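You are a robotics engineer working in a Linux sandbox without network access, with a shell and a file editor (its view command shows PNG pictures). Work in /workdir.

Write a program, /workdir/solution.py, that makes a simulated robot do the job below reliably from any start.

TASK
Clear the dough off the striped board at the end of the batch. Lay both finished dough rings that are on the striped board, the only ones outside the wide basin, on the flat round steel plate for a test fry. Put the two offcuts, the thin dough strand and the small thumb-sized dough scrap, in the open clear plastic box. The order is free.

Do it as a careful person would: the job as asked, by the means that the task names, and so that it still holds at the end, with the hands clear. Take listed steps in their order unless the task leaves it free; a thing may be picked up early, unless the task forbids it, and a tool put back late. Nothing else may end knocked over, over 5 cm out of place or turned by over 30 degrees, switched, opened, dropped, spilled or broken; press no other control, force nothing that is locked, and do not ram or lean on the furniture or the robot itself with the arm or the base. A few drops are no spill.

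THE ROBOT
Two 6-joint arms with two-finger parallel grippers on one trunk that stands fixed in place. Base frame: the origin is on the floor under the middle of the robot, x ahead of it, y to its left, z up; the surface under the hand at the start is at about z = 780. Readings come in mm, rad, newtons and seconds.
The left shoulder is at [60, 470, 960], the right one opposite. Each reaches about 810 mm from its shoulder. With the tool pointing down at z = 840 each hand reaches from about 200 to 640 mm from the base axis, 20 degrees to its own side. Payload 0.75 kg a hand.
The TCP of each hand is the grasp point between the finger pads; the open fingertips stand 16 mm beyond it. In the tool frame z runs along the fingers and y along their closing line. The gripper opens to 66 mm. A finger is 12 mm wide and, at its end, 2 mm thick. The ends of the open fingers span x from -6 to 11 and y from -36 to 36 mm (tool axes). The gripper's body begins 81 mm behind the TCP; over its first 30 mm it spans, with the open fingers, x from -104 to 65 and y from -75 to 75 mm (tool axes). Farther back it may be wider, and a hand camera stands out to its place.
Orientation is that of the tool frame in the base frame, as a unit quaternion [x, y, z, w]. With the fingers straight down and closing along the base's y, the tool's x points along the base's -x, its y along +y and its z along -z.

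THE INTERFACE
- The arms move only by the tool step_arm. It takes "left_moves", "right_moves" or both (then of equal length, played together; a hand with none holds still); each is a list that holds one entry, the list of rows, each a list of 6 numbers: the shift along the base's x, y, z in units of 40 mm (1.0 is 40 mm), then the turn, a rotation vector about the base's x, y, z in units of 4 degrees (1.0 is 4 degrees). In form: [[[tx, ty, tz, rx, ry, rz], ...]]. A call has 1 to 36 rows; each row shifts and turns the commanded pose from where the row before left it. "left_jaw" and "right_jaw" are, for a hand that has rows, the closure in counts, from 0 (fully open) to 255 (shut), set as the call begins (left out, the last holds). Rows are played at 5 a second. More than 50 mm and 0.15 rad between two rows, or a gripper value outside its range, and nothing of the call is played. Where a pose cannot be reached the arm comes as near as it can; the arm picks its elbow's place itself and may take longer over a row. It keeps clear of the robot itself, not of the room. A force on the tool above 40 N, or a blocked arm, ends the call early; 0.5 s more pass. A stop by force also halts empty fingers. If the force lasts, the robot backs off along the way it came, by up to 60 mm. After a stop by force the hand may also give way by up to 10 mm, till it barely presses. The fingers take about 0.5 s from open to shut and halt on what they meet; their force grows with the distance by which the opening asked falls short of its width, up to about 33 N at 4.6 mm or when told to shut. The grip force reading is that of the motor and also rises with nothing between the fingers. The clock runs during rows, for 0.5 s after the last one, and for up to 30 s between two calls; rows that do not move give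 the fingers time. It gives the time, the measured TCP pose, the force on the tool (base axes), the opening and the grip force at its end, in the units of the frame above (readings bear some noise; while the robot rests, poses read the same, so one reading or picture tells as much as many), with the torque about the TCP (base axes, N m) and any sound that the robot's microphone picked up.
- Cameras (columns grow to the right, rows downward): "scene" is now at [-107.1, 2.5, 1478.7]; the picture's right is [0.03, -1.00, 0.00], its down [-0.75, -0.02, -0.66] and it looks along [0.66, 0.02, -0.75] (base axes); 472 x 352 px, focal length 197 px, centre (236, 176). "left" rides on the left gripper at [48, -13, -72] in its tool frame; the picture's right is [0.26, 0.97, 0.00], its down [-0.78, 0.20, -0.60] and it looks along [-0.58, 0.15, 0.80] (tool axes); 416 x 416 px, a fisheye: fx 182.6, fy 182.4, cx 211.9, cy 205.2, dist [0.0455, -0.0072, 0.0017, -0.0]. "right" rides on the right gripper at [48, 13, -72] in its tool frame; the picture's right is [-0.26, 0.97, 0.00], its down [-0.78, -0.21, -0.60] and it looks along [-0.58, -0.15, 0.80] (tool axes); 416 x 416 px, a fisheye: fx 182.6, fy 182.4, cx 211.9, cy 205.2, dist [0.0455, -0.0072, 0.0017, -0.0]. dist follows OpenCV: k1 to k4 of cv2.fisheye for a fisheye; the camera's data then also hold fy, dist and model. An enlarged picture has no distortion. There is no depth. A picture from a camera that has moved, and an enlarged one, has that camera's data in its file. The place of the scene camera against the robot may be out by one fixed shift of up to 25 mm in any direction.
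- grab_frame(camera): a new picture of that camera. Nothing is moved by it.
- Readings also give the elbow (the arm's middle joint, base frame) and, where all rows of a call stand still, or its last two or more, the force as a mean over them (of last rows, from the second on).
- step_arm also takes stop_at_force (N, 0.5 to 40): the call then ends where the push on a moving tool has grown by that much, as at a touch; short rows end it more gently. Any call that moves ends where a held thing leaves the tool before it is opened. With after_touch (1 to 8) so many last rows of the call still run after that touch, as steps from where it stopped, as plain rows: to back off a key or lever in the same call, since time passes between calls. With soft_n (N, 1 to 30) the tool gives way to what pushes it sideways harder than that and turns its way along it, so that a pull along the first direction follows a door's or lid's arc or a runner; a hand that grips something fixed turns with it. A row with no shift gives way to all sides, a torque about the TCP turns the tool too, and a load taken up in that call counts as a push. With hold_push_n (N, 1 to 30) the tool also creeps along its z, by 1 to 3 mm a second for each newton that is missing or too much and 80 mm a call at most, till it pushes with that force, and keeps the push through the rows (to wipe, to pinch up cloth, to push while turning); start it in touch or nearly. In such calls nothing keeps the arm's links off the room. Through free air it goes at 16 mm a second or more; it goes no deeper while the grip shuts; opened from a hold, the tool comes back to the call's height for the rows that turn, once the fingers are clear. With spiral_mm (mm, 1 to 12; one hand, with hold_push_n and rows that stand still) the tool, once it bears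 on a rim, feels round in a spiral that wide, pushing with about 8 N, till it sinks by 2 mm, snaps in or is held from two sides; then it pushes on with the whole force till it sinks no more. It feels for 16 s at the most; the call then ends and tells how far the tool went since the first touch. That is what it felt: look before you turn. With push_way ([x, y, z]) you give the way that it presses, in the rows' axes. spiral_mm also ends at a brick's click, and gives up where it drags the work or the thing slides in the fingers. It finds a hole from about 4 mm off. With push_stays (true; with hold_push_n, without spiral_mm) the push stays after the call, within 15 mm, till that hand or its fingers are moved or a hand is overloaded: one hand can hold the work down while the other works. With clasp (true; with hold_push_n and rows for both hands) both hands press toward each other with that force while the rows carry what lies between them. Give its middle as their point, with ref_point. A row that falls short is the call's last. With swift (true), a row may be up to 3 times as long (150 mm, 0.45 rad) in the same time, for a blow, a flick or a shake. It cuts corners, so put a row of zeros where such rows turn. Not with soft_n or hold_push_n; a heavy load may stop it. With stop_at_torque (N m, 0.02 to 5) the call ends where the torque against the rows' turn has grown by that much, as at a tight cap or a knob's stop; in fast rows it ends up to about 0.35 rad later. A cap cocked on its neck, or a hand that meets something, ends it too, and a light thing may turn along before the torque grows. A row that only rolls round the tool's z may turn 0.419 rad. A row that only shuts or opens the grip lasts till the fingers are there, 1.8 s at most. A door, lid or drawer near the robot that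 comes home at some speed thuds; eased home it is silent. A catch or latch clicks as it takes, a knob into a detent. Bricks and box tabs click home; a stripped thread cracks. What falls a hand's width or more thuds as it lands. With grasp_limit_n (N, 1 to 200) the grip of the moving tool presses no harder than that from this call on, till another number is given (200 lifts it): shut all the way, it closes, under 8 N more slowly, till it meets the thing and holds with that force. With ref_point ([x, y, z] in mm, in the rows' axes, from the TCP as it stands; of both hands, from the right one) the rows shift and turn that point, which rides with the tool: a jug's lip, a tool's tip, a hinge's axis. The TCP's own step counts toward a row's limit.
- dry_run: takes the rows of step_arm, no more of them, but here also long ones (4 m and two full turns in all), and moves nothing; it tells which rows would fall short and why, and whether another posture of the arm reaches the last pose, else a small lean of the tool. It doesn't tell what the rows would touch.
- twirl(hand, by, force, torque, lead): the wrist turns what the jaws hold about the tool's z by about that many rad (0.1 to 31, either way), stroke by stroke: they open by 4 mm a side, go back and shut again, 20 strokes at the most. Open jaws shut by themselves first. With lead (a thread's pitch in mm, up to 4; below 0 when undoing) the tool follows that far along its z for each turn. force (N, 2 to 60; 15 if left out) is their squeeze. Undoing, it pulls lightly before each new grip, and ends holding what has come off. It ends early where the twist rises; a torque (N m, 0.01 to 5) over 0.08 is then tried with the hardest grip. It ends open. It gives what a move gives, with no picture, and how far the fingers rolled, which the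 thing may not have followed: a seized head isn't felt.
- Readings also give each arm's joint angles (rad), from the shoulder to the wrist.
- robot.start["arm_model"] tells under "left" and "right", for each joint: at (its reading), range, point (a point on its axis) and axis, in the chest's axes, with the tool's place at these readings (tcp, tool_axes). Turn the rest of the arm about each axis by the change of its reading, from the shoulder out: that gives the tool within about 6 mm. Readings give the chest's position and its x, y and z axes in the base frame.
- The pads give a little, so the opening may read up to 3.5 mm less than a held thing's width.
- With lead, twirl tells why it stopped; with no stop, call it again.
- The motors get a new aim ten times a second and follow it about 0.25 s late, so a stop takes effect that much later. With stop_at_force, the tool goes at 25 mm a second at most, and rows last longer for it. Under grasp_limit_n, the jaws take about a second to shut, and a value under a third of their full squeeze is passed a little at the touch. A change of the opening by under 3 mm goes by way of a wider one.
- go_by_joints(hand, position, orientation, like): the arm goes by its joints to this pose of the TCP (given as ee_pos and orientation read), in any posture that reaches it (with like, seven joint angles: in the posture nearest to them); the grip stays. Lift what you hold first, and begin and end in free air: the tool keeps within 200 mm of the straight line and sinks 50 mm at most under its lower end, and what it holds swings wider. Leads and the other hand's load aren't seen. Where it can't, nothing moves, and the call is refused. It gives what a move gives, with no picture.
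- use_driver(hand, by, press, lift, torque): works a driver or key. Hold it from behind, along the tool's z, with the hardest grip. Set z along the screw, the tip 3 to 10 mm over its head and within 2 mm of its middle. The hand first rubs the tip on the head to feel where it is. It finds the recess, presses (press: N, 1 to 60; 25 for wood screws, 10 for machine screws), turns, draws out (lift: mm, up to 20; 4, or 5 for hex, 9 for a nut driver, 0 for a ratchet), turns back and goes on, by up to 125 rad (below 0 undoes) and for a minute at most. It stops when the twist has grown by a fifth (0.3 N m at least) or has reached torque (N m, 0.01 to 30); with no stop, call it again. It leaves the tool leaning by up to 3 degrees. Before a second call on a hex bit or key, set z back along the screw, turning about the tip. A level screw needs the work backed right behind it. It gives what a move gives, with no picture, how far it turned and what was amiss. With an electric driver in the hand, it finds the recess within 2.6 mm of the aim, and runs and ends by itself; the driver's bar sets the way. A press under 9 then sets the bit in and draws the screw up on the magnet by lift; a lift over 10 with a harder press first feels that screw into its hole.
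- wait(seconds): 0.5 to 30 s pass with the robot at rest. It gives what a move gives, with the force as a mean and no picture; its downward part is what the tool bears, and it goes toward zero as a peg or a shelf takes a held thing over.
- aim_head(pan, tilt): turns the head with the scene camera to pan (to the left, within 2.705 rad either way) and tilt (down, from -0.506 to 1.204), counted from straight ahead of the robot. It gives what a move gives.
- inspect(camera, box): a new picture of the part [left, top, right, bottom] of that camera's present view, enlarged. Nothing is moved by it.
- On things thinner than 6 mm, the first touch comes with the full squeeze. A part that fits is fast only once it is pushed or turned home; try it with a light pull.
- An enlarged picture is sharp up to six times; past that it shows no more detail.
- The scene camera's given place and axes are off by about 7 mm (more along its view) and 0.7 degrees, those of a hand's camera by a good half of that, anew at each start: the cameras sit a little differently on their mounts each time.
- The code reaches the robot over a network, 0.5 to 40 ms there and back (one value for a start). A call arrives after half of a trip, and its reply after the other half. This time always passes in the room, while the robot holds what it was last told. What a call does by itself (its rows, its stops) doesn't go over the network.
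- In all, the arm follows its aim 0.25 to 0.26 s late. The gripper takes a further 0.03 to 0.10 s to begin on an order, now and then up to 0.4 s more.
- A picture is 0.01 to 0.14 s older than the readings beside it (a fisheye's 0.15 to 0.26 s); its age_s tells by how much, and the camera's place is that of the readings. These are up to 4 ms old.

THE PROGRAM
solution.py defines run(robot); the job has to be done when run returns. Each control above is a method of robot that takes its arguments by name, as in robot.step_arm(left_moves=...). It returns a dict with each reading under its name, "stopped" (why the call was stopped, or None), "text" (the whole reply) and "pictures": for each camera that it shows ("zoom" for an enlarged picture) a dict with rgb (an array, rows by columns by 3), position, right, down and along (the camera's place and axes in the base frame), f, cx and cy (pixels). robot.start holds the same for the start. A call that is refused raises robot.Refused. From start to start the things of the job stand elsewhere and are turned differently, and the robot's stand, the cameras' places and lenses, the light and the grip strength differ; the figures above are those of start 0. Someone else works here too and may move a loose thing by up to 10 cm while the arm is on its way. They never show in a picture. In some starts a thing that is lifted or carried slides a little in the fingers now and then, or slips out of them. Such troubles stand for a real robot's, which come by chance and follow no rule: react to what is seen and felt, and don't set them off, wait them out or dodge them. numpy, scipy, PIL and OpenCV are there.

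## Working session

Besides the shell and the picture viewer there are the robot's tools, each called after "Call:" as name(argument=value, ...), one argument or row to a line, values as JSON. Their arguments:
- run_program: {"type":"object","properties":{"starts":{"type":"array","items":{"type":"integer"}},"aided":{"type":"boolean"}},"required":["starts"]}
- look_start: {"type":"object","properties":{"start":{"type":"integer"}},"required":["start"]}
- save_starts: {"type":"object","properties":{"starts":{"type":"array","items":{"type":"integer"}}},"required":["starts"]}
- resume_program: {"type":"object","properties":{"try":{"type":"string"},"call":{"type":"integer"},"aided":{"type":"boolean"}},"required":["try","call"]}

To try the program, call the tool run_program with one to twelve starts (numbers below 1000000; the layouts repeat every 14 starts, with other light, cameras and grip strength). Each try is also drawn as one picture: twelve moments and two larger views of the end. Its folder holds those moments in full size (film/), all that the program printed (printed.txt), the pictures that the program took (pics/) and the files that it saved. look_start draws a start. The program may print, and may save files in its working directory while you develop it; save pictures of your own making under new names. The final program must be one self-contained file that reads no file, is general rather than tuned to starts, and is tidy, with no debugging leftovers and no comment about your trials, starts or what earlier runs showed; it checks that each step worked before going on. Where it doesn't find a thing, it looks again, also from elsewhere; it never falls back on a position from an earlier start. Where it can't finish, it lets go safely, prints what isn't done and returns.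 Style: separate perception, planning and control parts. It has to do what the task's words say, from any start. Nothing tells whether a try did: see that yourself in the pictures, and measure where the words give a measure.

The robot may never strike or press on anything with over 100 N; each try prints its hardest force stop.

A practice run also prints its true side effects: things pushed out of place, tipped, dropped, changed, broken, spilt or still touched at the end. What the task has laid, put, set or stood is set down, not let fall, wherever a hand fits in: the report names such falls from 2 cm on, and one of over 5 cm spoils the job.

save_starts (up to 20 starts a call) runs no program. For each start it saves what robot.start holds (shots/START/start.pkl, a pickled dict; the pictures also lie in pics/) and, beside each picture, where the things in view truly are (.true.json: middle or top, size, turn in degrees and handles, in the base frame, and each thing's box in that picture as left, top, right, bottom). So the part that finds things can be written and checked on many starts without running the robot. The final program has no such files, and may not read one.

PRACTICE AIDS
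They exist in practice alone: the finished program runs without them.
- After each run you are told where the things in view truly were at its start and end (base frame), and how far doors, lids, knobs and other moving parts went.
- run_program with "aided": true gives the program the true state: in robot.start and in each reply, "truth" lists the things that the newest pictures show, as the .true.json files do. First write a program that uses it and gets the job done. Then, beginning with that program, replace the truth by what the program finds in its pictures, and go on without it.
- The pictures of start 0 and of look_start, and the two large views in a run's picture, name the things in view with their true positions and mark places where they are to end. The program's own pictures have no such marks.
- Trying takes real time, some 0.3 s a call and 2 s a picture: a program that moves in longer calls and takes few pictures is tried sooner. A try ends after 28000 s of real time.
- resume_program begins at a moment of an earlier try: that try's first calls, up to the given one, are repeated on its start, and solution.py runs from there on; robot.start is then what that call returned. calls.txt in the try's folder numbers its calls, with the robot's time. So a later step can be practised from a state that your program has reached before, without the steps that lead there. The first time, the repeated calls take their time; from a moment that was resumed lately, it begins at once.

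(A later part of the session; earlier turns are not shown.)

View /workdir/tmp/o.jpg

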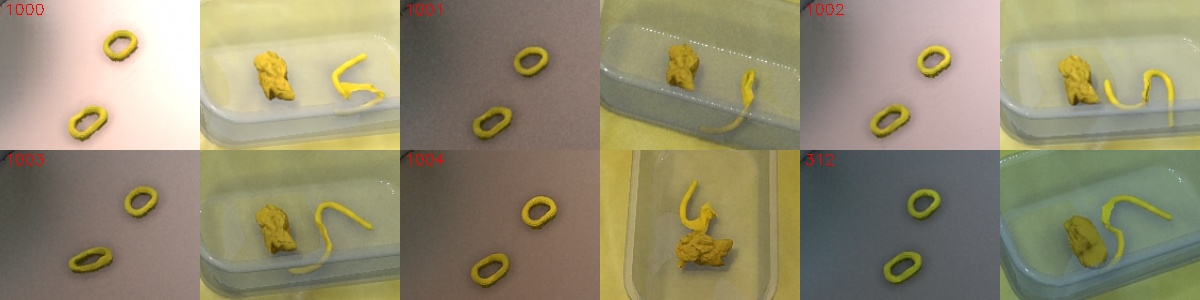

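```bash
cd /workdir && wc -l dev/p*.py && cat build.sh && cat dev/p0_head.py dev/p1_picture.py
```

```text
  154 dev/p0_head.py
  205 dev/p1_picture.py
  217 dev/p2_things.py
  140 dev/p3_dough.py
  233 dev/p4_plan.py
  316 dev/p5_control.py
  222 dev/p6_job.py
 1487 total
#!/bin/bash
# build.sh final | dbg | snap
cd /workdir
if [ "$1" = final ]; then cat dev/p[0-9]_*.py | grep -v '#DBG' > solution.py
else (cat dev/p[0-9]_*.py; sed "s/__SNAP__/$([ "$1" = snap ] && echo True || echo False)/" dev/dbg.py; [ -n "$2" ] && cat $2) > solution.py; fi
python -c "import ast;ast.parse(open('solution.py').read())" && wc -l solution.py
"""Clear the dough off the striped board: the rings onto the steel plate, the offcuts into the box.

The head camera maps the table. A hand's true pose in that map is measured with its own camera,
against the board's stripes and its own fingertips. Lengths are in mm, angles in rad.
"""
import copy
import itertools
from dataclasses import dataclass, field, replace

import cv2
import numpy as np
from scipy import ndimage
from scipy.optimize import least_squares, minimize
from scipy.signal import find_peaks
from scipy.spatial.transform import Rotation

DEG = np.pi / 180
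UP = np.array([0.0, 0.0, 1.0])

# Sizes of the things.
TABLE_Z = 780.0
BOARD_Z = TABLE_Z + 16
BOARD_HALF = np.array([149.0, 104.2])
PLATE_FLOOR_Z = TABLE_Z + 4
PLATE_RIM_Z = TABLE_Z + 25
PLATE_RADIUS = 127.0
BOX_FLOOR_Z = TABLE_Z + 4
BOX_RIM_Z = TABLE_Z + 61
BOX_RIM_HALF = np.array([81.0, 45.0])
BOX_FOOT_HALF = np.array([70.0, 35.0])
BOX_CORNER = 20.0
WORK_MIDDLE, WORK_HALF = np.array([480.0, 0.0, TABLE_Z]), np.array([330.0, 650.0])

# The robot's build. The "tip" is the middle between the ends of the two fingers.
SIDE = {"left": 1, "right": -1}
SHOULDER = {name: np.array([60.0, 470.0 * side, 960.0]) for name, side in SIDE.items()}
TIP_IN_TOOL = np.array([2.5, 0.0, 16.0])
TIP_HALF_WIDTH = 5.1
WRIST_TO_TIP = 216.0
FULL_OPENING = 66.0
TOOL_DOWN = np.diag([-1.0, 1.0, -1.0])


@dataclass
class Handling:
    """How a kind of dough is moved. It is soft, so the fingers shut to a width, not to a force."""
    goal: str
    height: float
    span: float         # dough across this span counts as lying between the fingers
    best_width: float   # where it is this wide, it is easiest to hold
    squeeze: float      # the share of its width that the fingers leave it
    hang: float         # how far it may hang below the fingers

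    def closure(self, width):
        return self.squeeze * min(width, 2 * self.best_width)


HANDLING = {
    "ring": Handling("plate", height=4, span=50, best_width=27, squeeze=0.8, hang=12),
    "strand": Handling("box", height=4, span=28, best_width=5.5, squeeze=0.37, hang=90),
    "scrap": Handling("box", height=17, span=66, best_width=18, squeeze=0.75, hang=12),
}


# ======================================================================================
# Geometry
# ======================================================================================

def turn(vector):
    return Rotation.from_rotvec(vector).as_matrix()


def turn_vector(matrix):
    return Rotation.from_matrix(matrix).as_rotvec()


def heading(angle):
    return np.array([np.cos(angle), np.sin(angle)])


def angle_of(vector):
    return float(np.arctan2(vector[1], vector[0]))


def wrap(angle, period=2 * np.pi):
    return (angle + period / 2) % period - period / 2


def length(vectors):
    return np.linalg.norm(vectors, axis=-1)


def at_height(xy, z):
    xy = np.asarray(xy, float)[..., :2]
    return np.concatenate([xy, np.full_like(xy[..., :1], z)], axis=-1)


def rectangle_distance(xy, half, corner=0.0):
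    """Signed distance to a centred rectangle with round corners; below zero inside."""
    q = np.abs(xy[..., :2]) - half + corner
    return length(np.maximum(q, 0)) + np.minimum(q.max(axis=-1), 0) - corner


@dataclass
class Pose:
    p: np.ndarray
    R: np.ndarray

    @staticmethod
    def flat(xy, yaw=0.0):
        return Pose(at_height(xy, 0.0), turn(yaw * UP))

    @property
    def yaw(self):
        return angle_of(self.R[:, 0])

    def __matmul__(self, other):
        return Pose(self.to_world(other.p), self.R @ other.R)

    def inverse(self):
        return Pose(-self.R.T @ self.p, self.R.T)

    def to_world(self, points):
        return np.asarray(points, float) @ self.R.T + self.p

    def to_local(self, points):
        return (np.asarray(points, float) - self.p) @ self.R

    def moved(self, shift, rotation=(0, 0, 0)):
        return Pose(self.p + shift, turn(rotation) @ self.R)


ORIGIN = Pose.flat([0, 0])


def coincide(frame, other, tolerance):
    """Whether two flat frames give the same place for a thing that looks alike from either end."""
    return length(frame.p - other.p) < tolerance and abs(wrap(frame.yaw - other.yaw, np.pi)) < 10 * DEG


class Grid:
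    """Square cells on a level plane; rows run along the frame's x, columns along its y."""

    def __init__(self, frame, half, z, cell):
        self.frame, self.z, self.cell = frame, z, cell
        self.middle = np.ceil(np.broadcast_to(half, 2) / cell).astype(int)
        index = np.moveaxis(np.indices(2 * self.middle + 1), 0, -1)
        self.local = (index - self.middle) * cell
        self.points = self.point(index)

    def point(self, index):
        return self.frame.to_world(at_height((np.asarray(index) - self.middle) * self.cell, self.z))


# ======================================================================================
# Perception
# ======================================================================================

def log_layers(rgb):
    """Log brightness, and the log ratios of red and blue to green."""
    r, g, b = np.moveaxis(np.log(rgb), -1, 0)
    return (r + g) / 2, r - g, b - g


@dataclass
class Tint:
    """How a camera shows the yellow cloth: its log layers, and its log overexposure."""
    light: float = 5.3
    red: float = 0.05
    blue: float = -0.56
    excess: float = 0.0

    @staticmethod
    def measure(rgb, glare):
        """From the pixels that show the table, where the cloth is the one large yellow thing."""
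        light, red, blue = log_layers(rgb + 6)
        bright = ~glare & (light > np.percentile(light, 75) - 0.9)
        cloth = yellow = bright & (blue + red / 2 < -0.35)
        if yellow.sum() < 30:
            return Tint()
        for _ in range(2):
            cloth = (yellow & (np.abs(red - np.median(red[cloth])) < 0.13)
                     & (np.abs(blue - np.median(blue[cloth])) < 0.2))
        own_light, own_red, own_blue = (np.median(layer[cloth]) for layer in (light, red, blue))
        excess = np.median((light + blue)[cloth | glare]) - own_blue - np.log(261)
        return Tint(own_light, own_red, own_blue, max(excess, 0.0))


class Picture:
    """A picture with its camera, as layers that do not depend on exposure or colour cast.

    light is the log brightness, red and blue are log ratios to green; all count from the cloth's.
    glare marks overexposed pixels, which are brighter and yellower than they read.
    """

    def __init__(self, data, tint=None):
        u, _, vt = np.linalg.svd(np.array([data["right"], data["down"], data["along"]], float).T)
        self.pose = Pose(np.array(data["position"], float), u @ vt)
        self.focal = np.array([data["f"], data.get("fy", data["f"])], float)
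        self.centre = np.array([data["cx"], data["cy"]], float) - 0.5
        self.fisheye = np.r_[1.0, data["dist"]] if data.get("model") == "fisheye" else None
        rgb = cv2.GaussianBlur(np.asarray(data["rgb"], np.float32), (0, 0), 0.7)
        self.size = np.array(rgb.shape[1::-1])
        glare = rgb[..., 1] > 248
        if tint is None:
            table = rectangle_distance(self.point(self.pixels(), TABLE_Z) - WORK_MIDDLE, WORK_HALF) < 0
            tint = Tint.measure(rgb[table], glare[table])
        light, red, blue = log_layers(rgb + 0.04 * np.exp(tint.light))
        lost = 0.6 * tint.excess * glare
        self.tint = tint
        self.light = np.float32(light - tint.light + lost)
        self.red = np.float32(red - tint.red)
        self.blue = np.float32(blue - tint.blue - lost)
        self.usable, self.glare = np.float32(rgb.max(axis=-1) > 0.11 * np.exp(tint.light)), np.float32(glare)

    def pixels(self):
        return np.moveaxis(np.indices(self.size[::-1])[::-1], 0, -1)

    def seen_from(self, pose):
        other = copy.copy(self)
        other.pose = pose
        return other

    def pixel(self, points):
        d = self.pose.to_local(points)
        if self.fisheye is None:
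            return d[..., :2] / np.maximum(d[..., 2:], 1.0) * self.focal + self.centre
        radius = length(d[..., :2]) + 1e-9
        theta = np.arctan2(radius, d[..., 2])
        scale = theta * np.polyval(self.fisheye[::-1], theta ** 2) / radius
        return d[..., :2] * scale[..., None] * self.focal + self.centre

    def local_ray(self, pixels):
        xy = (np.asarray(pixels, float) - self.centre) / self.focal
        radius = length(xy)[..., None] + 1e-9
        theta = np.arctan(radius)
        if self.fisheye is not None:
            for _ in range(8):
                theta = radius / np.polyval(self.fisheye[::-1], theta ** 2)
        return np.concatenate([xy / radius * np.sin(theta), np.cos(theta)], axis=-1)

    def point(self, pixels, z):
        return hit_level(self.pose.p, self.local_ray(pixels) @ self.pose.R.T, z)

    def sample(self, points):
        """The layers at an array of points in space."""
        uv = np.clip(self.pixel(points), -9, 9999).astype(np.float32)
        light, red, blue, usable, glare = (
            cv2.remap(layer, uv[..., 0], uv[..., 1], cv2.INTER_LINEAR)
            for layer in (self.light, self.red, self.blue, self.usable, self.glare))
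        return Colours(light, red, blue, usable > 0.99, glare > 0.5)

    def colours(self):
        return Colours(self.light, self.red, self.blue, self.usable > 0.99, self.glare > 0.5)

    def hide(self, corners):
        """Leave out of all searches what the convex body with these corners covers."""
        share = np.linspace(0, 1, 6)[:, None, None, None]
        spans = share * corners[:, None] + (1 - share) * corners[None]
        pixels = np.clip(self.pixel(spans.reshape(-1, 3)), -5000, 5000).astype(np.int32)
        cv2.fillConvexPoly(self.usable, cv2.convexHull(pixels), 0)


@dataclass
class Colours:
    light: np.ndarray
    red: np.ndarray
    blue: np.ndarray
    usable: np.ndarray
    glare: np.ndarray

    def cloth(self):
        return self.usable & (np.abs(self.red) < 0.09) & (np.abs(self.blue + 0.03) < 0.2)

    def wood(self):
        return self.usable & (self.red > 0.13) & (self.red < 0.7) & (np.abs(self.blue - 0.25) < 0.3)

    def dough(self):
        return self.usable & (np.abs(self.red - 0.03) < 0.22) & (self.blue < -0.37)

    def steel(self):
        return self.usable & (self.blue > 0.4) & (self.red < 0.25)


def hit_level(origin, rays, z):
    return origin + rays * (z - origin[2]) / np.minimum(rays[..., 2:], -1e-3)


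def correlate(image, kernel):
    return cv2.filter2D(np.float32(image), -1, np.float32(kernel), borderType=cv2.BORDER_CONSTANT)


def peak(scores):
    """Index of the highest value of a 2D array, to a fraction of a cell, and that value."""
    inner = scores[1:-1, 1:-1]
    i, j = np.add(np.unravel_index(np.argmax(inner), inner.shape), 1)
    index = [i + vertex(*scores[i - 1:i + 2, j]), j + vertex(*scores[i, j - 1:j + 2])]
    return np.array(index), float(scores[i, j])


def vertex(before, here, after):
    return np.clip((after - before) / np.maximum(4 * here - 2 * before - 2 * after, 1e-9), -0.5, 0.5)


# ---- The hand's own fingers ----

def finger_outline(side, opening):
    """The edges round a finger's end that the hand's camera sees, from the tip, in tool axes."""
    w = TIP_HALF_WIDTH
    outline = np.array([[w + 2.3, 8.5, -14], [w, 1.2, 0], [w, 0, 0], [-w, 0, 0], [-w - 5, 1.3, -16]])
    return (outline + [0, opening / 2, 0]) * [1, side, 1]


def finger_bodies(side, opening):
    """Convex bodies that enclose a finger, from the tip, in tool axes."""
    levels = [(1.5, 6.5, 3), (-38, 13, 24), (-48, 20, 40), (-80, 22, 44)]
    rings = [[[x, side * (opening / 2 + y), z] for x in (-half, half) for y in (-1.5, depth)]
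             for z, half, depth in levels]
    return [np.array(lower + upper) for lower, upper in zip(rings, rings[1:])]


def find_finger(picture, side, opening):
    """Pixel of the middle of a finger's end, and the contrast of its outline there."""
    outline = picture.pixel(finger_outline(side, opening))
    end = picture.pixel([0, side * opening / 2, 0])
    brightness = np.exp(picture.light - np.percentile(picture.light, 90))
    slope = [ndimage.gaussian_filter(brightness, 1.0, order=order) for order in ((0, 1), (1, 0))]
    reach = int(np.abs(outline - end).max()) + 3
    score = np.zeros_like(picture.light)
    for start, stop in zip(outline, outline[1:]):
        along = (stop - start) / length(stop - start)
        outward = side * (along[0] * slope[1] - along[1] * slope[0])
        askew = np.abs(along[0] * slope[0] + along[1] * slope[1])
        line = np.zeros((2 * reach + 1, 2 * reach + 1), np.uint8)
        ends = [tuple(int(v) for v in np.round((q - end + reach) * 16)) for q in (start, stop)]
        cv2.line(line, *ends, 255, 1, cv2.LINE_AA, 4)
        weight = min(length(stop - start), 25.0) / 80
        score += weight * correlate(np.sqrt(np.clip(outward - askew, 0, None)), line / line.sum())
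    near = length(np.moveaxis(np.indices(score.shape), 0, -1) - end[::-1]) < 0.2 * picture.focal[0]
    index, contrast = peak(score * near)
    return index[::-1], contrast


def locate_camera_on_hand(picture, opening):
    """The camera's pose seen from the tip, given a picture posed roughly so; None if unsure."""
    first, closing_line = picture.pose, np.array([0.0, 1.0, 0.0])
    for _ in range(2):
        ends, contrast = zip(*(find_finger(picture, side, opening) for side in (-1, 1)))
        rays = picture.local_ray(np.array(ends)) @ first.R.T
        normal = np.cross(*rays) / length(np.cross(*rays))
        roll = normal[1] * np.cross(closing_line, normal)
        rays = rays @ turn(roll).T
        ranges = np.linalg.lstsq(np.c_[-rays[0], rays[1]], opening * closing_line, rcond=None)[0]
        picture = picture.seen_from(Pose(-ranges @ rays / 2, turn(roll) @ first.R))
        if length(roll) > 8 * DEG or length(picture.pose.p - first.p) > 30:
            return None
    return picture.pose if min(contrast) > 0.04 else None
```

```bash
cd /workdir && cat dev/p2_things.py
```

```text
# ---- The board ----

@dataclass
class Board:
    """The frame's x runs along the stripes; stripes lists (y, sign of the step in brightness)."""
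    frame: Pose
    stripes: list = field(default_factory=list)

    def distance(self, points):
        return rectangle_distance(self.frame.to_local(at_height(points, 0)), BOARD_HALF)

    def nearest(self, point):
        """The nearest point well inside the board's top."""
        local = np.clip(self.frame.to_local(point)[:2], 25 - BOARD_HALF, BOARD_HALF - 25)
        return self.frame.to_world(at_height(local, BOARD_Z))


def best_placement(grid, inside, around, distance, yaws, border=18.0):
    """Where a shape best covers `inside` with `around` all round it: its frame and a score to 1."""
    cells = Grid(ORIGIN, 210, 0, grid.cell).points
    best = (None, -np.inf)
    for yaw in yaws:
        d = distance(Pose.flat([0, 0], yaw).to_local(cells))
        core, rim = d < 0, (d > 6) & (d < 6 + border)
        index, score = peak(correlate(inside, core / core.sum()) + correlate(around, rim / rim.sum()))
        if score / 2 > best[1]:
            best = (Pose.flat(grid.point(index), yaw), score / 2)
    return best


def find_board(picture, centre, half):
    grid = Grid(Pose.flat(centre), half, BOARD_Z, 5.0)
    seen = picture.sample(grid.points)
    frame, score = best_placement(grid, seen.wood() + 0.5 * ~seen.usable, ~seen.wood() - 0.5 * ~seen.usable,
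                                  lambda xy: rectangle_distance(xy, BOARD_HALF),
                                  np.arange(0, 180, 4) * DEG)
    log('  board score %.2f' % score)  #DBG
    return Board(frame) if score > 0.7 else None


def read_stripes(picture, board):
    grid = Grid(board.frame, BOARD_HALF - [10, 5], BOARD_Z, 0.5)
    brightness = np.exp(picture.sample(grid.points).light)
    slope = np.median(ndimage.gaussian_filter(brightness, (8, 2), order=(0, 1)), axis=0)
    size = np.abs(slope)
    found, _ = find_peaks(size, height=0.25 * size.max(), distance=16)
    return [(grid.local[0, j, 1] + grid.cell * vertex(*size[j - 1:j + 2]), np.sign(slope[j]))
            for j in found]


def board_edges(picture, board, reach):
    """Edge points near the board's sides and stripes: rows of (u, v, axis, offset, mm per pixel).

    Also gives, for each axis, the number of places at which an edge should have been in view.
    """
    lines = [(axis, side * BOARD_HALF[axis], -side, False) for axis in (0, 1) for side in (-1, 1)]
    lines += [(1, y, sign, True) for y, sign in board.stripes]
    across = np.arange(-reach - 1, reach + 1.1, 0.5)
    found, in_view = [], np.zeros(2)
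    for axis, offset, sign, is_stripe in lines:
        count = int((BOARD_HALF[1 - axis] - 8) / 4)
        along = np.arange(8 * count) - 4 * count + 0.5
        local = np.stack(np.broadcast_arrays(offset + across, along[:, None]), axis=-1)
        points = board.frame.to_world(at_height(local[..., ::-1] if axis else local, BOARD_Z))
        seen = picture.sample(points)

        def grouped(values):
            return values.reshape(count, 8, *values.shape[1:]).mean(axis=1)

        points = grouped(points)
        if is_stripe:
            signal = grouped(np.exp(seen.light))
            signal /= signal.mean(axis=1, keepdims=True)
        else:
            # A side face in view has a colour half way between the cloth's and the top's.
            faces_camera = sign * (offset - board.frame.to_local(picture.pose.p)[axis]) > 60
            signal = grouped(np.clip((seen.red + seen.blue) * ~seen.glare, 0.28 * faces_camera, 0.6))
        slope = sign * ndimage.gaussian_filter1d(signal, 2, axis=1, order=1, mode="nearest")
        i, j = np.arange(count), slope[:, 1:-1].argmax(axis=1) + 1
        pixels, step = picture.pixel(points[i, j]), picture.pixel(points[i, j + 1])
        step -= pixels
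        pixels += step * vertex(slope[i, j - 1], slope[i, j], slope[i, j + 1])[:, None]
        coarseness = 0.5 / (length(step) + 1e-9)
        visible = (grouped(seen.usable).min(axis=1) > 0.99) & (coarseness < 4.5)
        visible &= grouped(seen.glare).min(axis=1) < 0.5
        in_view[axis] += visible.sum()
        rows = np.c_[pixels, np.full(count, axis), np.full(count, offset), coarseness]
        found.append(rows[visible & (slope[i, j] > 0.012)])
    return np.concatenate(found), in_view


def align_with_board(picture, board, doubt):
    """The camera pose at which the picture matches the board, or None.

    doubt is the expected error of the picture's own pose: three shifts, then three turns.
    """
    def posed(x):
        return picture.pose.moved(*np.split(x * doubt, 2))

    def on_board(x, rays):
        camera = board.frame.inverse() @ posed(x)
        return hit_level(camera.p, rays @ camera.R.T, BOARD_Z)

    def match_area():
        seen, kernel = picture.colours(), np.ones((5, 5), np.uint8)
        wood, cloth = (cv2.morphologyEx(np.uint8(mask), cv2.MORPH_OPEN, kernel)[::5, ::5] > 0
                       for mask in (seen.wood(), seen.cloth()))
        rays = picture.local_ray(5 * np.argwhere(wood | cloth)[:, ::-1])
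        sign = np.where(wood[wood | cloth], 1.0, -1.0)
        near = np.abs(rectangle_distance(on_board(np.zeros(6), rays), BOARD_HALF)) < 70
        rays, sign = rays[near], sign[near]

        def misplaced(x):
            error = np.maximum(sign * rectangle_distance(on_board(x, rays), BOARD_HALF), 0)
            return np.r_[2 * damped(error / 8), x]

        return least_squares(misplaced, np.zeros(6), max_nfev=30).x

    def match_edges(x):
        for reach in (9, 7, 4, 3):
            edges, in_view = board_edges(picture.seen_from(posed(x)), board, reach)
            if len(edges) < 40:
                return x, 0, 0.0
            rays, axis = picture.local_ray(edges[:, :2]), edges[:, 2].astype(int)

            def errors(x):
                offsets = on_board(x, rays)[np.arange(len(edges)), axis]
                return (offsets - edges[:, 3]) / (0.3 + 0.4 * edges[:, 4])

            x = least_squares(lambda x: np.r_[damped(errors(x) * 3 / reach), x], x, max_nfev=20).x
        fitting = np.bincount(axis[np.abs(errors(x)) < 1.5], minlength=2)
        return x, fitting.sum(), np.mean((fitting + 4) / (in_view + 4))

    def guesses():
        yield np.zeros(6)
        yield match_area()
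        for angle in np.arange(8) * 45 * DEG:
            yield np.r_[1.2 * heading(angle), np.zeros(4)]

    best = (None, 0, 0.0)
    for guess in guesses():
        best = x, fitting, share = max(best, match_edges(guess), key=lambda match: match[1] * match[2])
        if share > 0.9:
            break
    log('  share %.2f' % share, fitting)  #DBG
    return posed(x) if fitting >= 60 and share > 0.7 else None


def damped(errors):
    """Residuals whose squares grow only slowly past one, so that outliers count little."""
    return np.sign(errors) * np.sqrt(np.log1p(errors ** 2))


# ---- The plate and the box ----

def plate_distance(plate, points):
    return length(np.asarray(points)[..., :2] - plate.p[:2]) - PLATE_RADIUS


def box_distance(box, points, z=BOX_RIM_Z):
    """Signed distance to the outside of the box's wall at a height."""
    share = np.clip((np.asarray(z) - TABLE_Z) / (BOX_RIM_Z - TABLE_Z), 0, 1)[..., None]
    half = BOX_FOOT_HALF + share * (BOX_RIM_HALF - BOX_FOOT_HALF)
    return rectangle_distance(box.to_local(at_height(points, 0)), half, BOX_CORNER)


def find_plate(picture, centre, half):
    grid = Grid(Pose.flat(centre), half, PLATE_RIM_Z, 4.0)
    seen = picture.sample(grid.points)
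    evidence = 1.0 * seen.steel() - (seen.cloth() | seen.wood() & ~seen.steel())
    unseen = 0.4 * ~seen.usable
    frame, score = best_placement(grid, evidence + unseen, unseen - evidence,
                                  lambda xy: length(xy) - PLATE_RADIUS + 3, [0.0])
    log('  plate score %.2f' % score)  #DBG
    return frame if score > 0.6 else None


def box_evidence(seen):
    """Above zero where the cloth shows paled by the clear plastic, below where it is bare."""
    over_cloth = seen.usable & (np.abs(seen.red + 0.02) < 0.11) & (seen.blue < 0.55) & (seen.blue > -0.2)
    return over_cloth * np.clip((seen.blue - 0.15) / 0.08, -1, 1) - 0.5 * (seen.wood() & (seen.red > 0.2))


def find_box(picture, centre, half):
    grid = Grid(Pose.flat(centre), half, (TABLE_Z + BOX_RIM_Z) / 2 + 5, 5.0)
    seen = picture.sample(grid.points)
    evidence = box_evidence(seen)
    unseen = 0.4 * ~seen.usable
    around = np.where(seen.wood(), 1.0, -evidence)
    frame, score = best_placement(grid, evidence + unseen, around + unseen,
                                  lambda xy: rectangle_distance(xy, BOX_RIM_HALF + 4, BOX_CORNER),
                                  np.arange(0, 180, 10) * DEG, border=25.0)
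    log('  box score %.2f' % score)  #DBG
    return fit_box(picture, frame) if score > 0.55 else None


def fit_box(picture, rough):
    """Refine the box's frame by its silhouette."""
    grid = Grid(rough, BOX_RIM_HALF + 75, BOX_RIM_Z, 2.0)
    evidence = box_evidence(picture.sample(grid.points))
    rays = grid.points[evidence != 0] - picture.pose.p
    evidence = evidence[evidence != 0]
    heights = np.linspace(TABLE_Z + 2, BOX_RIM_Z, 4)[:, None]
    levels = hit_level(picture.pose.p, rays[None], heights[..., None])

    def placed(x):
        return Pose.flat(rough.p[:2] + x[:2], rough.yaw + x[2] * DEG)

    def mismatch(x):
        outside = box_distance(placed(x), levels, heights).min(axis=0)
        return evidence @ np.clip(outside / 3, -1, 1)

    start = np.vstack([np.zeros(3), 8 * np.eye(3)])
    return placed(minimize(mismatch, start[0], method="Nelder-Mead",
                           options={"initial_simplex": start, "xatol": 0.3, "fatol": 1.0}).x)
```

```bash
cd /workdir && cat dev/p3_dough.py dev/p4_plan.py
```

```text
# ---- The dough ----

@dataclass
class Table:
    board: Board
    plate: Pose
    box: Pose

    def support_under(self, picture, pixel):
        """What a thing seen at this pixel lies on, and the height of that surface."""
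        if box_distance(self.box, picture.point(pixel, BOX_FLOOR_Z + 4), BOX_FLOOR_Z) < 4:
            return "box", BOX_FLOOR_Z
        if plate_distance(self.plate, picture.point(pixel, PLATE_RIM_Z)) < 0:
            return "plate", PLATE_FLOOR_Z
        if self.board.distance(picture.point(pixel, BOARD_Z + 3)) < 1:
            return "board", BOARD_Z
        return "cloth", TABLE_Z

    def board_has_moved(self, picture):
        now = find_board(picture, self.board.frame.p, 300)
        log('board again', now and now.frame.p - self.board.frame.p, now and wrap(now.frame.yaw - self.board.frame.yaw, np.pi) / DEG)  #DBG
        return now is not None and not coincide(now.frame, self.board.frame, 15)

    def goal_has_moved(self, picture, goal):
        now = fit_box(picture, self.box) if goal == "box" else find_plate(picture, self.plate.p, 280)
        log('again', now and now.p - getattr(self, goal).p, now and wrap(now.yaw - getattr(self, goal).yaw, np.pi) / DEG)  #DBG
        return now is None or not coincide(now, getattr(self, goal), 10)

    def is_near(self, point):
        """Whether dough that was nudged or dropped on its way can have got to this point."""
        to_goal = min(plate_distance(self.plate, point), box_distance(self.box, point))
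        return self.board.distance(point) < 75 or to_goal < 110

    def height(self, points):
        """The height of what stands at these places, with a margin round the rims."""
        board = np.where(self.board.distance(points) < 2, BOARD_Z, TABLE_Z)
        plate = np.interp(plate_distance(self.plate, points), [-40, -15, 5, 6],
                          [PLATE_FLOOR_Z, PLATE_RIM_Z, PLATE_RIM_Z, TABLE_Z])
        box = np.interp(box_distance(self.box, points), [-13, -12, 8, 9],
                        [BOX_FLOOR_Z, BOX_RIM_Z, BOX_RIM_Z, TABLE_Z])
        return np.max([board, plate, box], axis=0)


@dataclass
class Piece:
    """A bit of dough: its points cover it at half its height; whole tells if all of it is in view."""
    kind: str
    points: np.ndarray
    support: str
    floor: float
    whole: bool

    @property
    def area(self):
        return len(self.points)

    @property
    def centre(self):
        if self.kind == "ring":
            return at_height(cv2.minAreaRect(np.float32(self.points[:, :2]))[0], self.points[0, 2])
        return self.points.mean(axis=0)

    def is_at(self, other):
        return length((self.centre - other.centre)[:2]) < 16


def dough_blobs(picture, table):
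    """Masks of the patches that are a deeper yellow than the cloth, or than the box's plastic."""
    seen = picture.colours()
    in_box = box_distance(table.box, picture.point(picture.pixels(), BOX_FLOOR_Z), BOX_FLOOR_Z) < -5
    blue = seen.blue - 0.38 * in_box
    hue = seen.usable & (seen.red > -0.1) & (seen.red < 0.24)
    sure = hue & (blue < -0.42) & (seen.light > -1.3) & ((seen.blue < -0.42) | (seen.red > 0.04))
    likely = cv2.morphologyEx(np.uint8(hue & (blue < -0.27)), cv2.MORPH_CLOSE, np.ones((3, 3)))
    labels, count = ndimage.label(likely, np.ones((3, 3)))
    sizes, sure_sizes = (np.bincount(labels[mask], minlength=count + 1) for mask in (likely > 0, sure))
    return [labels == label for label in np.flatnonzero((sure_sizes >= 5) & (sure_sizes > 0.2 * sizes))]


def find_dough(picture, table):
    """The dough on and round the board, the plate and the box, but not that in other vessels."""
    seen, pieces = picture.colours(), []
    for blob in dough_blobs(picture, table):
        middle = np.argwhere(blob).mean(axis=0)[::-1]
        support, floor = table.support_under(picture, middle)
        grid = Grid(Pose.flat(picture.point(middle, floor + 2)), 80, floor + 2, 1.0)
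        away = ndimage.distance_transform_edt(~blob)
        among_steel = seen.steel()[(away > 2) & (away < 12)].mean() > 0.5
        if support == "cloth" and (among_steel or not table.is_near(grid.frame.p)):
            continue
        whole = np.pad(seen.usable[2:-2, 2:-2], 2)[away < 2].all()
        uv = np.float32(picture.pixel(grid.points))
        shape = cv2.remap(np.float32(blob), uv[..., 0], uv[..., 1], cv2.INTER_LINEAR) > 0.5
        for kind, cells in split_by_kind(shape):
            points = picture.point(uv[cells], floor + HANDLING[kind].height / 2)
            pieces.append(Piece(kind, points, support, floor, whole))
    return pieces


def split_by_kind(shape):
    """The pieces in a top view of dough with cells of 1 mm, as pairs of kind and cells."""
    def near(cells, reach):
        return shape & (ndimage.distance_transform_edt(~cells) < reach)

    def extent(cells):
        return max(cv2.minAreaRect(np.float32(np.argwhere(cells)))[1])

    if shape.sum() > 2500:
        return []
    parts, rest = [], shape
    depth = ndimage.distance_transform_edt(shape)
    if shape.sum() > 420 and depth.max() > 7:
        parts.append(("scrap", near(depth > 6, 14)))
        rest = rest & ~parts[-1][1]
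    holes, count = ndimage.label(ndimage.binary_fill_holes(rest) & ~rest)
    for hole in (holes == label + 1 for label in range(count)):
        if hole.sum() > 25 and extent(hole) < 26:
            parts.append(("ring", near(hole, 8)))
            rest = rest & ~parts[-1][1]
    if rest.sum() > (140 if parts else 50) and extent(rest) > 15:
        parts.append(("strand" if extent(rest) > 38 else "ring", rest))
    return parts


def same_piece(piece, dough):
    """The piece as a newer view shows it, or None if it is gone from its place."""
    if piece.kind == "strand":
        parts = [other for other in dough
                 if length(other.points[::5, None] - piece.points[::5]).min() < 8]
    else:
        parts = sorted(dough, key=lambda other: length(other.centre - piece.centre))[:1]
        parts = [other for other in parts if piece.is_at(other)]
    return replace(piece, points=np.concatenate([part.points for part in parts])) if parts else None


def fingertip_patches(opening):
    """Points round the ends of the two fingers, from the tip."""
    return np.concatenate([Grid(Pose.flat([-3, side * opening / 2]), [13, 5], -1, 0.5).points
                           for side in (-1, 1)])


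# ======================================================================================
# Planning
# ======================================================================================

LEANS = np.arange(-30, 46) * DEG


@dataclass
class Stance:
    """Where a tip meets a surface. The hand leans along yaw, so that its closing line stays level."""
    point: np.ndarray
    yaw: float
    lean: float = 0.0

    def pose(self, lift=0.0):
        """The tip's pose with the fingers' lowest part that far above the point."""
        to_tip = TIP_HALF_WIDTH * np.sin(self.lean) * np.r_[1.4 * heading(self.yaw), np.sign(self.lean)]
        axes = turn(self.yaw * UP) @ turn([0, -self.lean, 0]) @ TOOL_DOWN
        return Pose(self.point + to_tip + lift * UP, axes)

    def at(self, z):
        return self.pose(z - self.point[2])

    def is_like(self, other):
        return length(self.point - other.point) < 12 and abs(wrap(self.yaw - other.yaw, np.pi)) < 25 * DEG


@dataclass
class Grasp:
    stance: Stance
    width: float
    cost: float = 0.0

    @property
    def opening(self):
        return min(self.width + 17, FULL_OPENING)


def bearing(hand, point):
    return angle_of(point - SHOULDER[hand])


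def upright(hand, point):
    return Stance(point, bearing(hand, point))


def easy_reach(lean):
    """How far the wrist may be from the shoulder. In a stretched arm the joints' friction reads as a
    large force, but a steep lean is worse."""
    return 554 + 0.4 * np.abs(lean) / DEG


def reaching_leans(shoulder, point, yaw):
    """The leans that bring the wrist within easy reach of the shoulder."""
    wrists = point + WRIST_TO_TIP * np.c_[-np.sin(LEANS)[:, None] * heading(yaw), np.cos(LEANS)]
    return LEANS[length(wrists + 25 * UP - shoulder) < easy_reach(LEANS)]


def stretch(hand, tip):
    return length(tip.to_world(-WRIST_TO_TIP * UP) - SHOULDER[hand])


def within_reach(hand, tip, limit):
    """The pose, leant about the tip toward the shoulder if the arm would stretch too far for it."""
    inward, back = SHOULDER[hand] - tip.p, -tip.R[:, 2]
    span, reach = length(inward), min(limit, easy_reach(np.arccos(min(back[2], 1))) + 12)
    cosine = (span ** 2 + WRIST_TO_TIP ** 2 - reach ** 2) / (2 * span * WRIST_TO_TIP)
    excess = np.arccos(back @ inward / span) - np.arccos(np.clip(cosine, -1, 1))
    axis = np.cross(back, inward)
    return tip.moved(0, max(excess, 0) * axis / length(axis))


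def straight_path(hand, start, goal, step, reach):
    """Poses from start to goal; the wrist rolls the way that keeps it off its end stops."""
    def unwound_yaw(pose):
        ahead = bearing(hand, pose.p)
        return ahead + wrap(angle_of(pose.R[:, 1]) - 90 * DEG - ahead)

    spin = (unwound_yaw(goal) - unwound_yaw(start)) * UP
    tilt = turn_vector(turn(-spin) @ goal.R @ start.R.T)
    count = int(max(length(goal.p - start.p) / step, length(spin + tilt) / (5 * DEG))) + 1
    return [within_reach(hand, start.moved(t * (goal.p - start.p), t * tilt).moved(0, t * spin), reach)
            for t in np.arange(1, count + 1) / count]


def hand_surface(opening):
    """Points on the fingers, the camera and the underside of the gripper's body, from the tip."""
    def face(xs, ys, z):
        return [[x, y, z] for x in np.arange(*xs, 14) for y in np.arange(*ys, 14)]

    share = np.linspace(0.1, 1, 5)[:, None, None]
    fingers = [(share * body[4:] + (1 - share) * body[:4]).reshape(-1, 3)
               for side in (-1, 1) for body in finger_bodies(side, opening)]
    return np.concatenate(fingers + [face((30, 75), (-35, 36), -78), face((-104, 66), (-77, 78), -97)])


def crowding(grasp, table, dough):
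    """How far the hand would cut into the things on the table or into other dough."""
    points = grasp.stance.pose().to_world(hand_surface(grasp.opening))
    depth = max(np.max(table.height(points) - points[:, 2]), 0)
    low = points[points[:, 2] < grasp.stance.point[2] + 15]
    for piece in dough:
        gap = length(low[:, None, :2] - piece.points[None, ::5, :2]).min()
        depth += max(8 - gap, 0)
    return depth


def fit_jaws(piece, point, yaw):
    """The middle and the width of the dough between fingers that close round a point."""
    frame = Pose.flat(point, yaw)
    x, y, _ = frame.to_local(piece.points).T
    across = y[(np.abs(x) < TIP_HALF_WIDTH + 2) & (np.abs(y) < HANDLING[piece.kind].span / 2)]
    if len(across) < 10:
        return None, 0.0
    low, high = np.percentile(across, [1, 99])
    return frame.to_world([0, (low + high) / 2, piece.floor]), high - low


def grip_points(piece):
    if piece.kind != "strand":
        return [piece.centre]
    return piece.points[np.argsort(length(piece.points - piece.centre))][:len(piece.points) // 2:12]


def lean_at_goal(hand, shoulder, kind, table):
    """The least lean with which the hand reaches a kind's goal, or None if it cannot get in."""
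    goal, inset, most = (table.plate, 35, np.inf) if kind == "ring" else (table.box, 0, 15 * DEG)
    ahead = bearing(hand, goal.p)
    leans = reaching_leans(shoulder, at_height(goal.p[:2] - inset * heading(ahead), TABLE_Z), ahead)
    lean = np.min(np.abs(leans), initial=np.inf)
    return lean if lean < most else None


def plan_grasp(hand, shift, piece, table, dough, failed):
    """The best grasp of a piece for a hand whose readings are off by shift, or None.

    It leans as the hand will have to at the goal. Grasps like those in `failed` come last.
    """
    def candidates(near, roll):
        yaw = bearing(hand, near) + roll
        point, width = fit_jaws(piece, near, yaw)
        if point is None:
            return
        cost = (3 * roll ** 2 + length((point - piece.centre)[:2])
                + 2.5 * abs(width - HANDLING[piece.kind].best_width)
                + 25 * sum(Stance(point, yaw).is_like(other) for other in failed))
        leans = sorted(reaching_leans(shoulder, point, yaw), key=lambda lean: abs(lean - preferred))
        for lean in leans[::15]:
            yield Grasp(Stance(point, yaw, lean), width, cost + (preferred + abs(lean - preferred)) / DEG)

    shoulder = SHOULDER[hand] + shift
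    preferred = lean_at_goal(hand, shoulder, piece.kind, table)
    if preferred is None:
        return None
    grasps = [grasp for near in grip_points(piece) for roll in np.arange(-90, 91, 10) * DEG
              for grasp in candidates(near, roll)]
    others = [other for other in dough if other.whole and length(other.centre - piece.centre) > 15]
    best = None
    for grasp in sorted(grasps, key=lambda grasp: grasp.cost):
        if best and grasp.cost > best.cost:
            break
        grasp.cost += 8 * crowding(grasp, table, others)
        best = grasp if not best or grasp.cost < best.cost else best
    return best


def refit_grasp(grasp, piece):
    """The grasp shifted onto a newer view of its piece, or None if no dough is there."""
    near = grasp.stance.point if piece.kind == "strand" else piece.centre
    point, width = fit_jaws(piece, near, grasp.stance.yaw)
    return None if point is None else Grasp(replace(grasp.stance, point=point), width)


def room_at(point, dough):
    return min((length((piece.points - point)[:, :2]).min() for piece in dough), default=np.inf)


def plan_on_plate(hand, shift, lean, table, dough):
    """A free spot on the plate's floor, where the ring arrives as level as it was picked."""
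    def cost(point):
        leans = reaching_leans(SHOULDER[hand] + shift, point, bearing(hand, point))
        extra_lean = np.min(np.abs(leans - lean), initial=np.pi) / DEG
        off_centre = length((point - table.plate.p)[:2])
        return (3 * max(42 - room_at(point, dough), 0) + 3 * extra_lean + abs(off_centre - 25)
                + 0.1 * length(point - SHOULDER[hand]))

    points = Grid(table.plate, 56, PLATE_FLOOR_Z, 8.0).points.reshape(-1, 3)
    point = min(points[plate_distance(table.plate, points) < 58 - PLATE_RADIUS], key=cost)
    return Stance(point, bearing(hand, point), lean)


def plan_in_box(hand, table, dough):
    """A spot near the box's middle; the fingers only fit in when they open along its length."""
    points = table.box.to_world([[-16, 0, BOX_FLOOR_Z], [16, 0, BOX_FLOOR_Z]])
    point = max(points, key=lambda point: room_at(point, [p for p in dough if p.support == "box"]))
    ahead = bearing(hand, point)
    return Stance(point, ahead + wrap(table.box.yaw + 90 * DEG - ahead, np.pi))


def carrying_height(start, goal, table, kind):
    """The lowest height of the tip at which a piece clears what lies on the straight way."""
    way = start + np.linspace(0, 1, 40)[:, None] * (goal - start)
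    corridor = way[:, None, None] + Grid(ORIGIN, 20, 0, 10.0).points
    return table.height(corridor).max() + HANDLING[kind].hang + 12


def is_at_goal(kind, dough):
    """Whether one view shows a kind at its goal. The strand goes first, so any dough in the box will do."""
    there = [piece for piece in dough if piece.support == HANDLING[kind].goal and piece.area > 120]
    area = sum(piece.area for piece in there)
    if kind == "ring":
        return len(there) > 1 or area > 480
    if kind == "scrap":
        return area > 800 or any(piece.kind == kind for piece in there)
    return area > 0


def missing_kinds(views, missing_before):
    """The kinds that no view shows at their goal, and those that have not yet left the board."""
    on_board = [piece.kind for piece in sum(views, []) if piece.whole and piece.support == "board"]
    return [kind for kind in HANDLING if kind in on_board and kind in missing_before
            or not any(is_at_goal(kind, dough) for dough in views)]


def next_piece(dough, kind, missing, doubted):
    """A loose piece of this kind, or None. A piece that has been handled may have lost its shape."""
    loose = [piece for piece in dough if piece.whole and (
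        piece.support == "board" or piece.support == "cloth" and not any(map(piece.is_at, doubted)))]
    alike = [piece for piece in loose if piece.kind == kind]
    spare = [replace(piece, kind=kind) for piece in loose if piece.kind not in missing and piece.area > 150]
    return max(alike or spare, key=lambda piece: (piece.support == "board", piece.area > 250), default=None)
```

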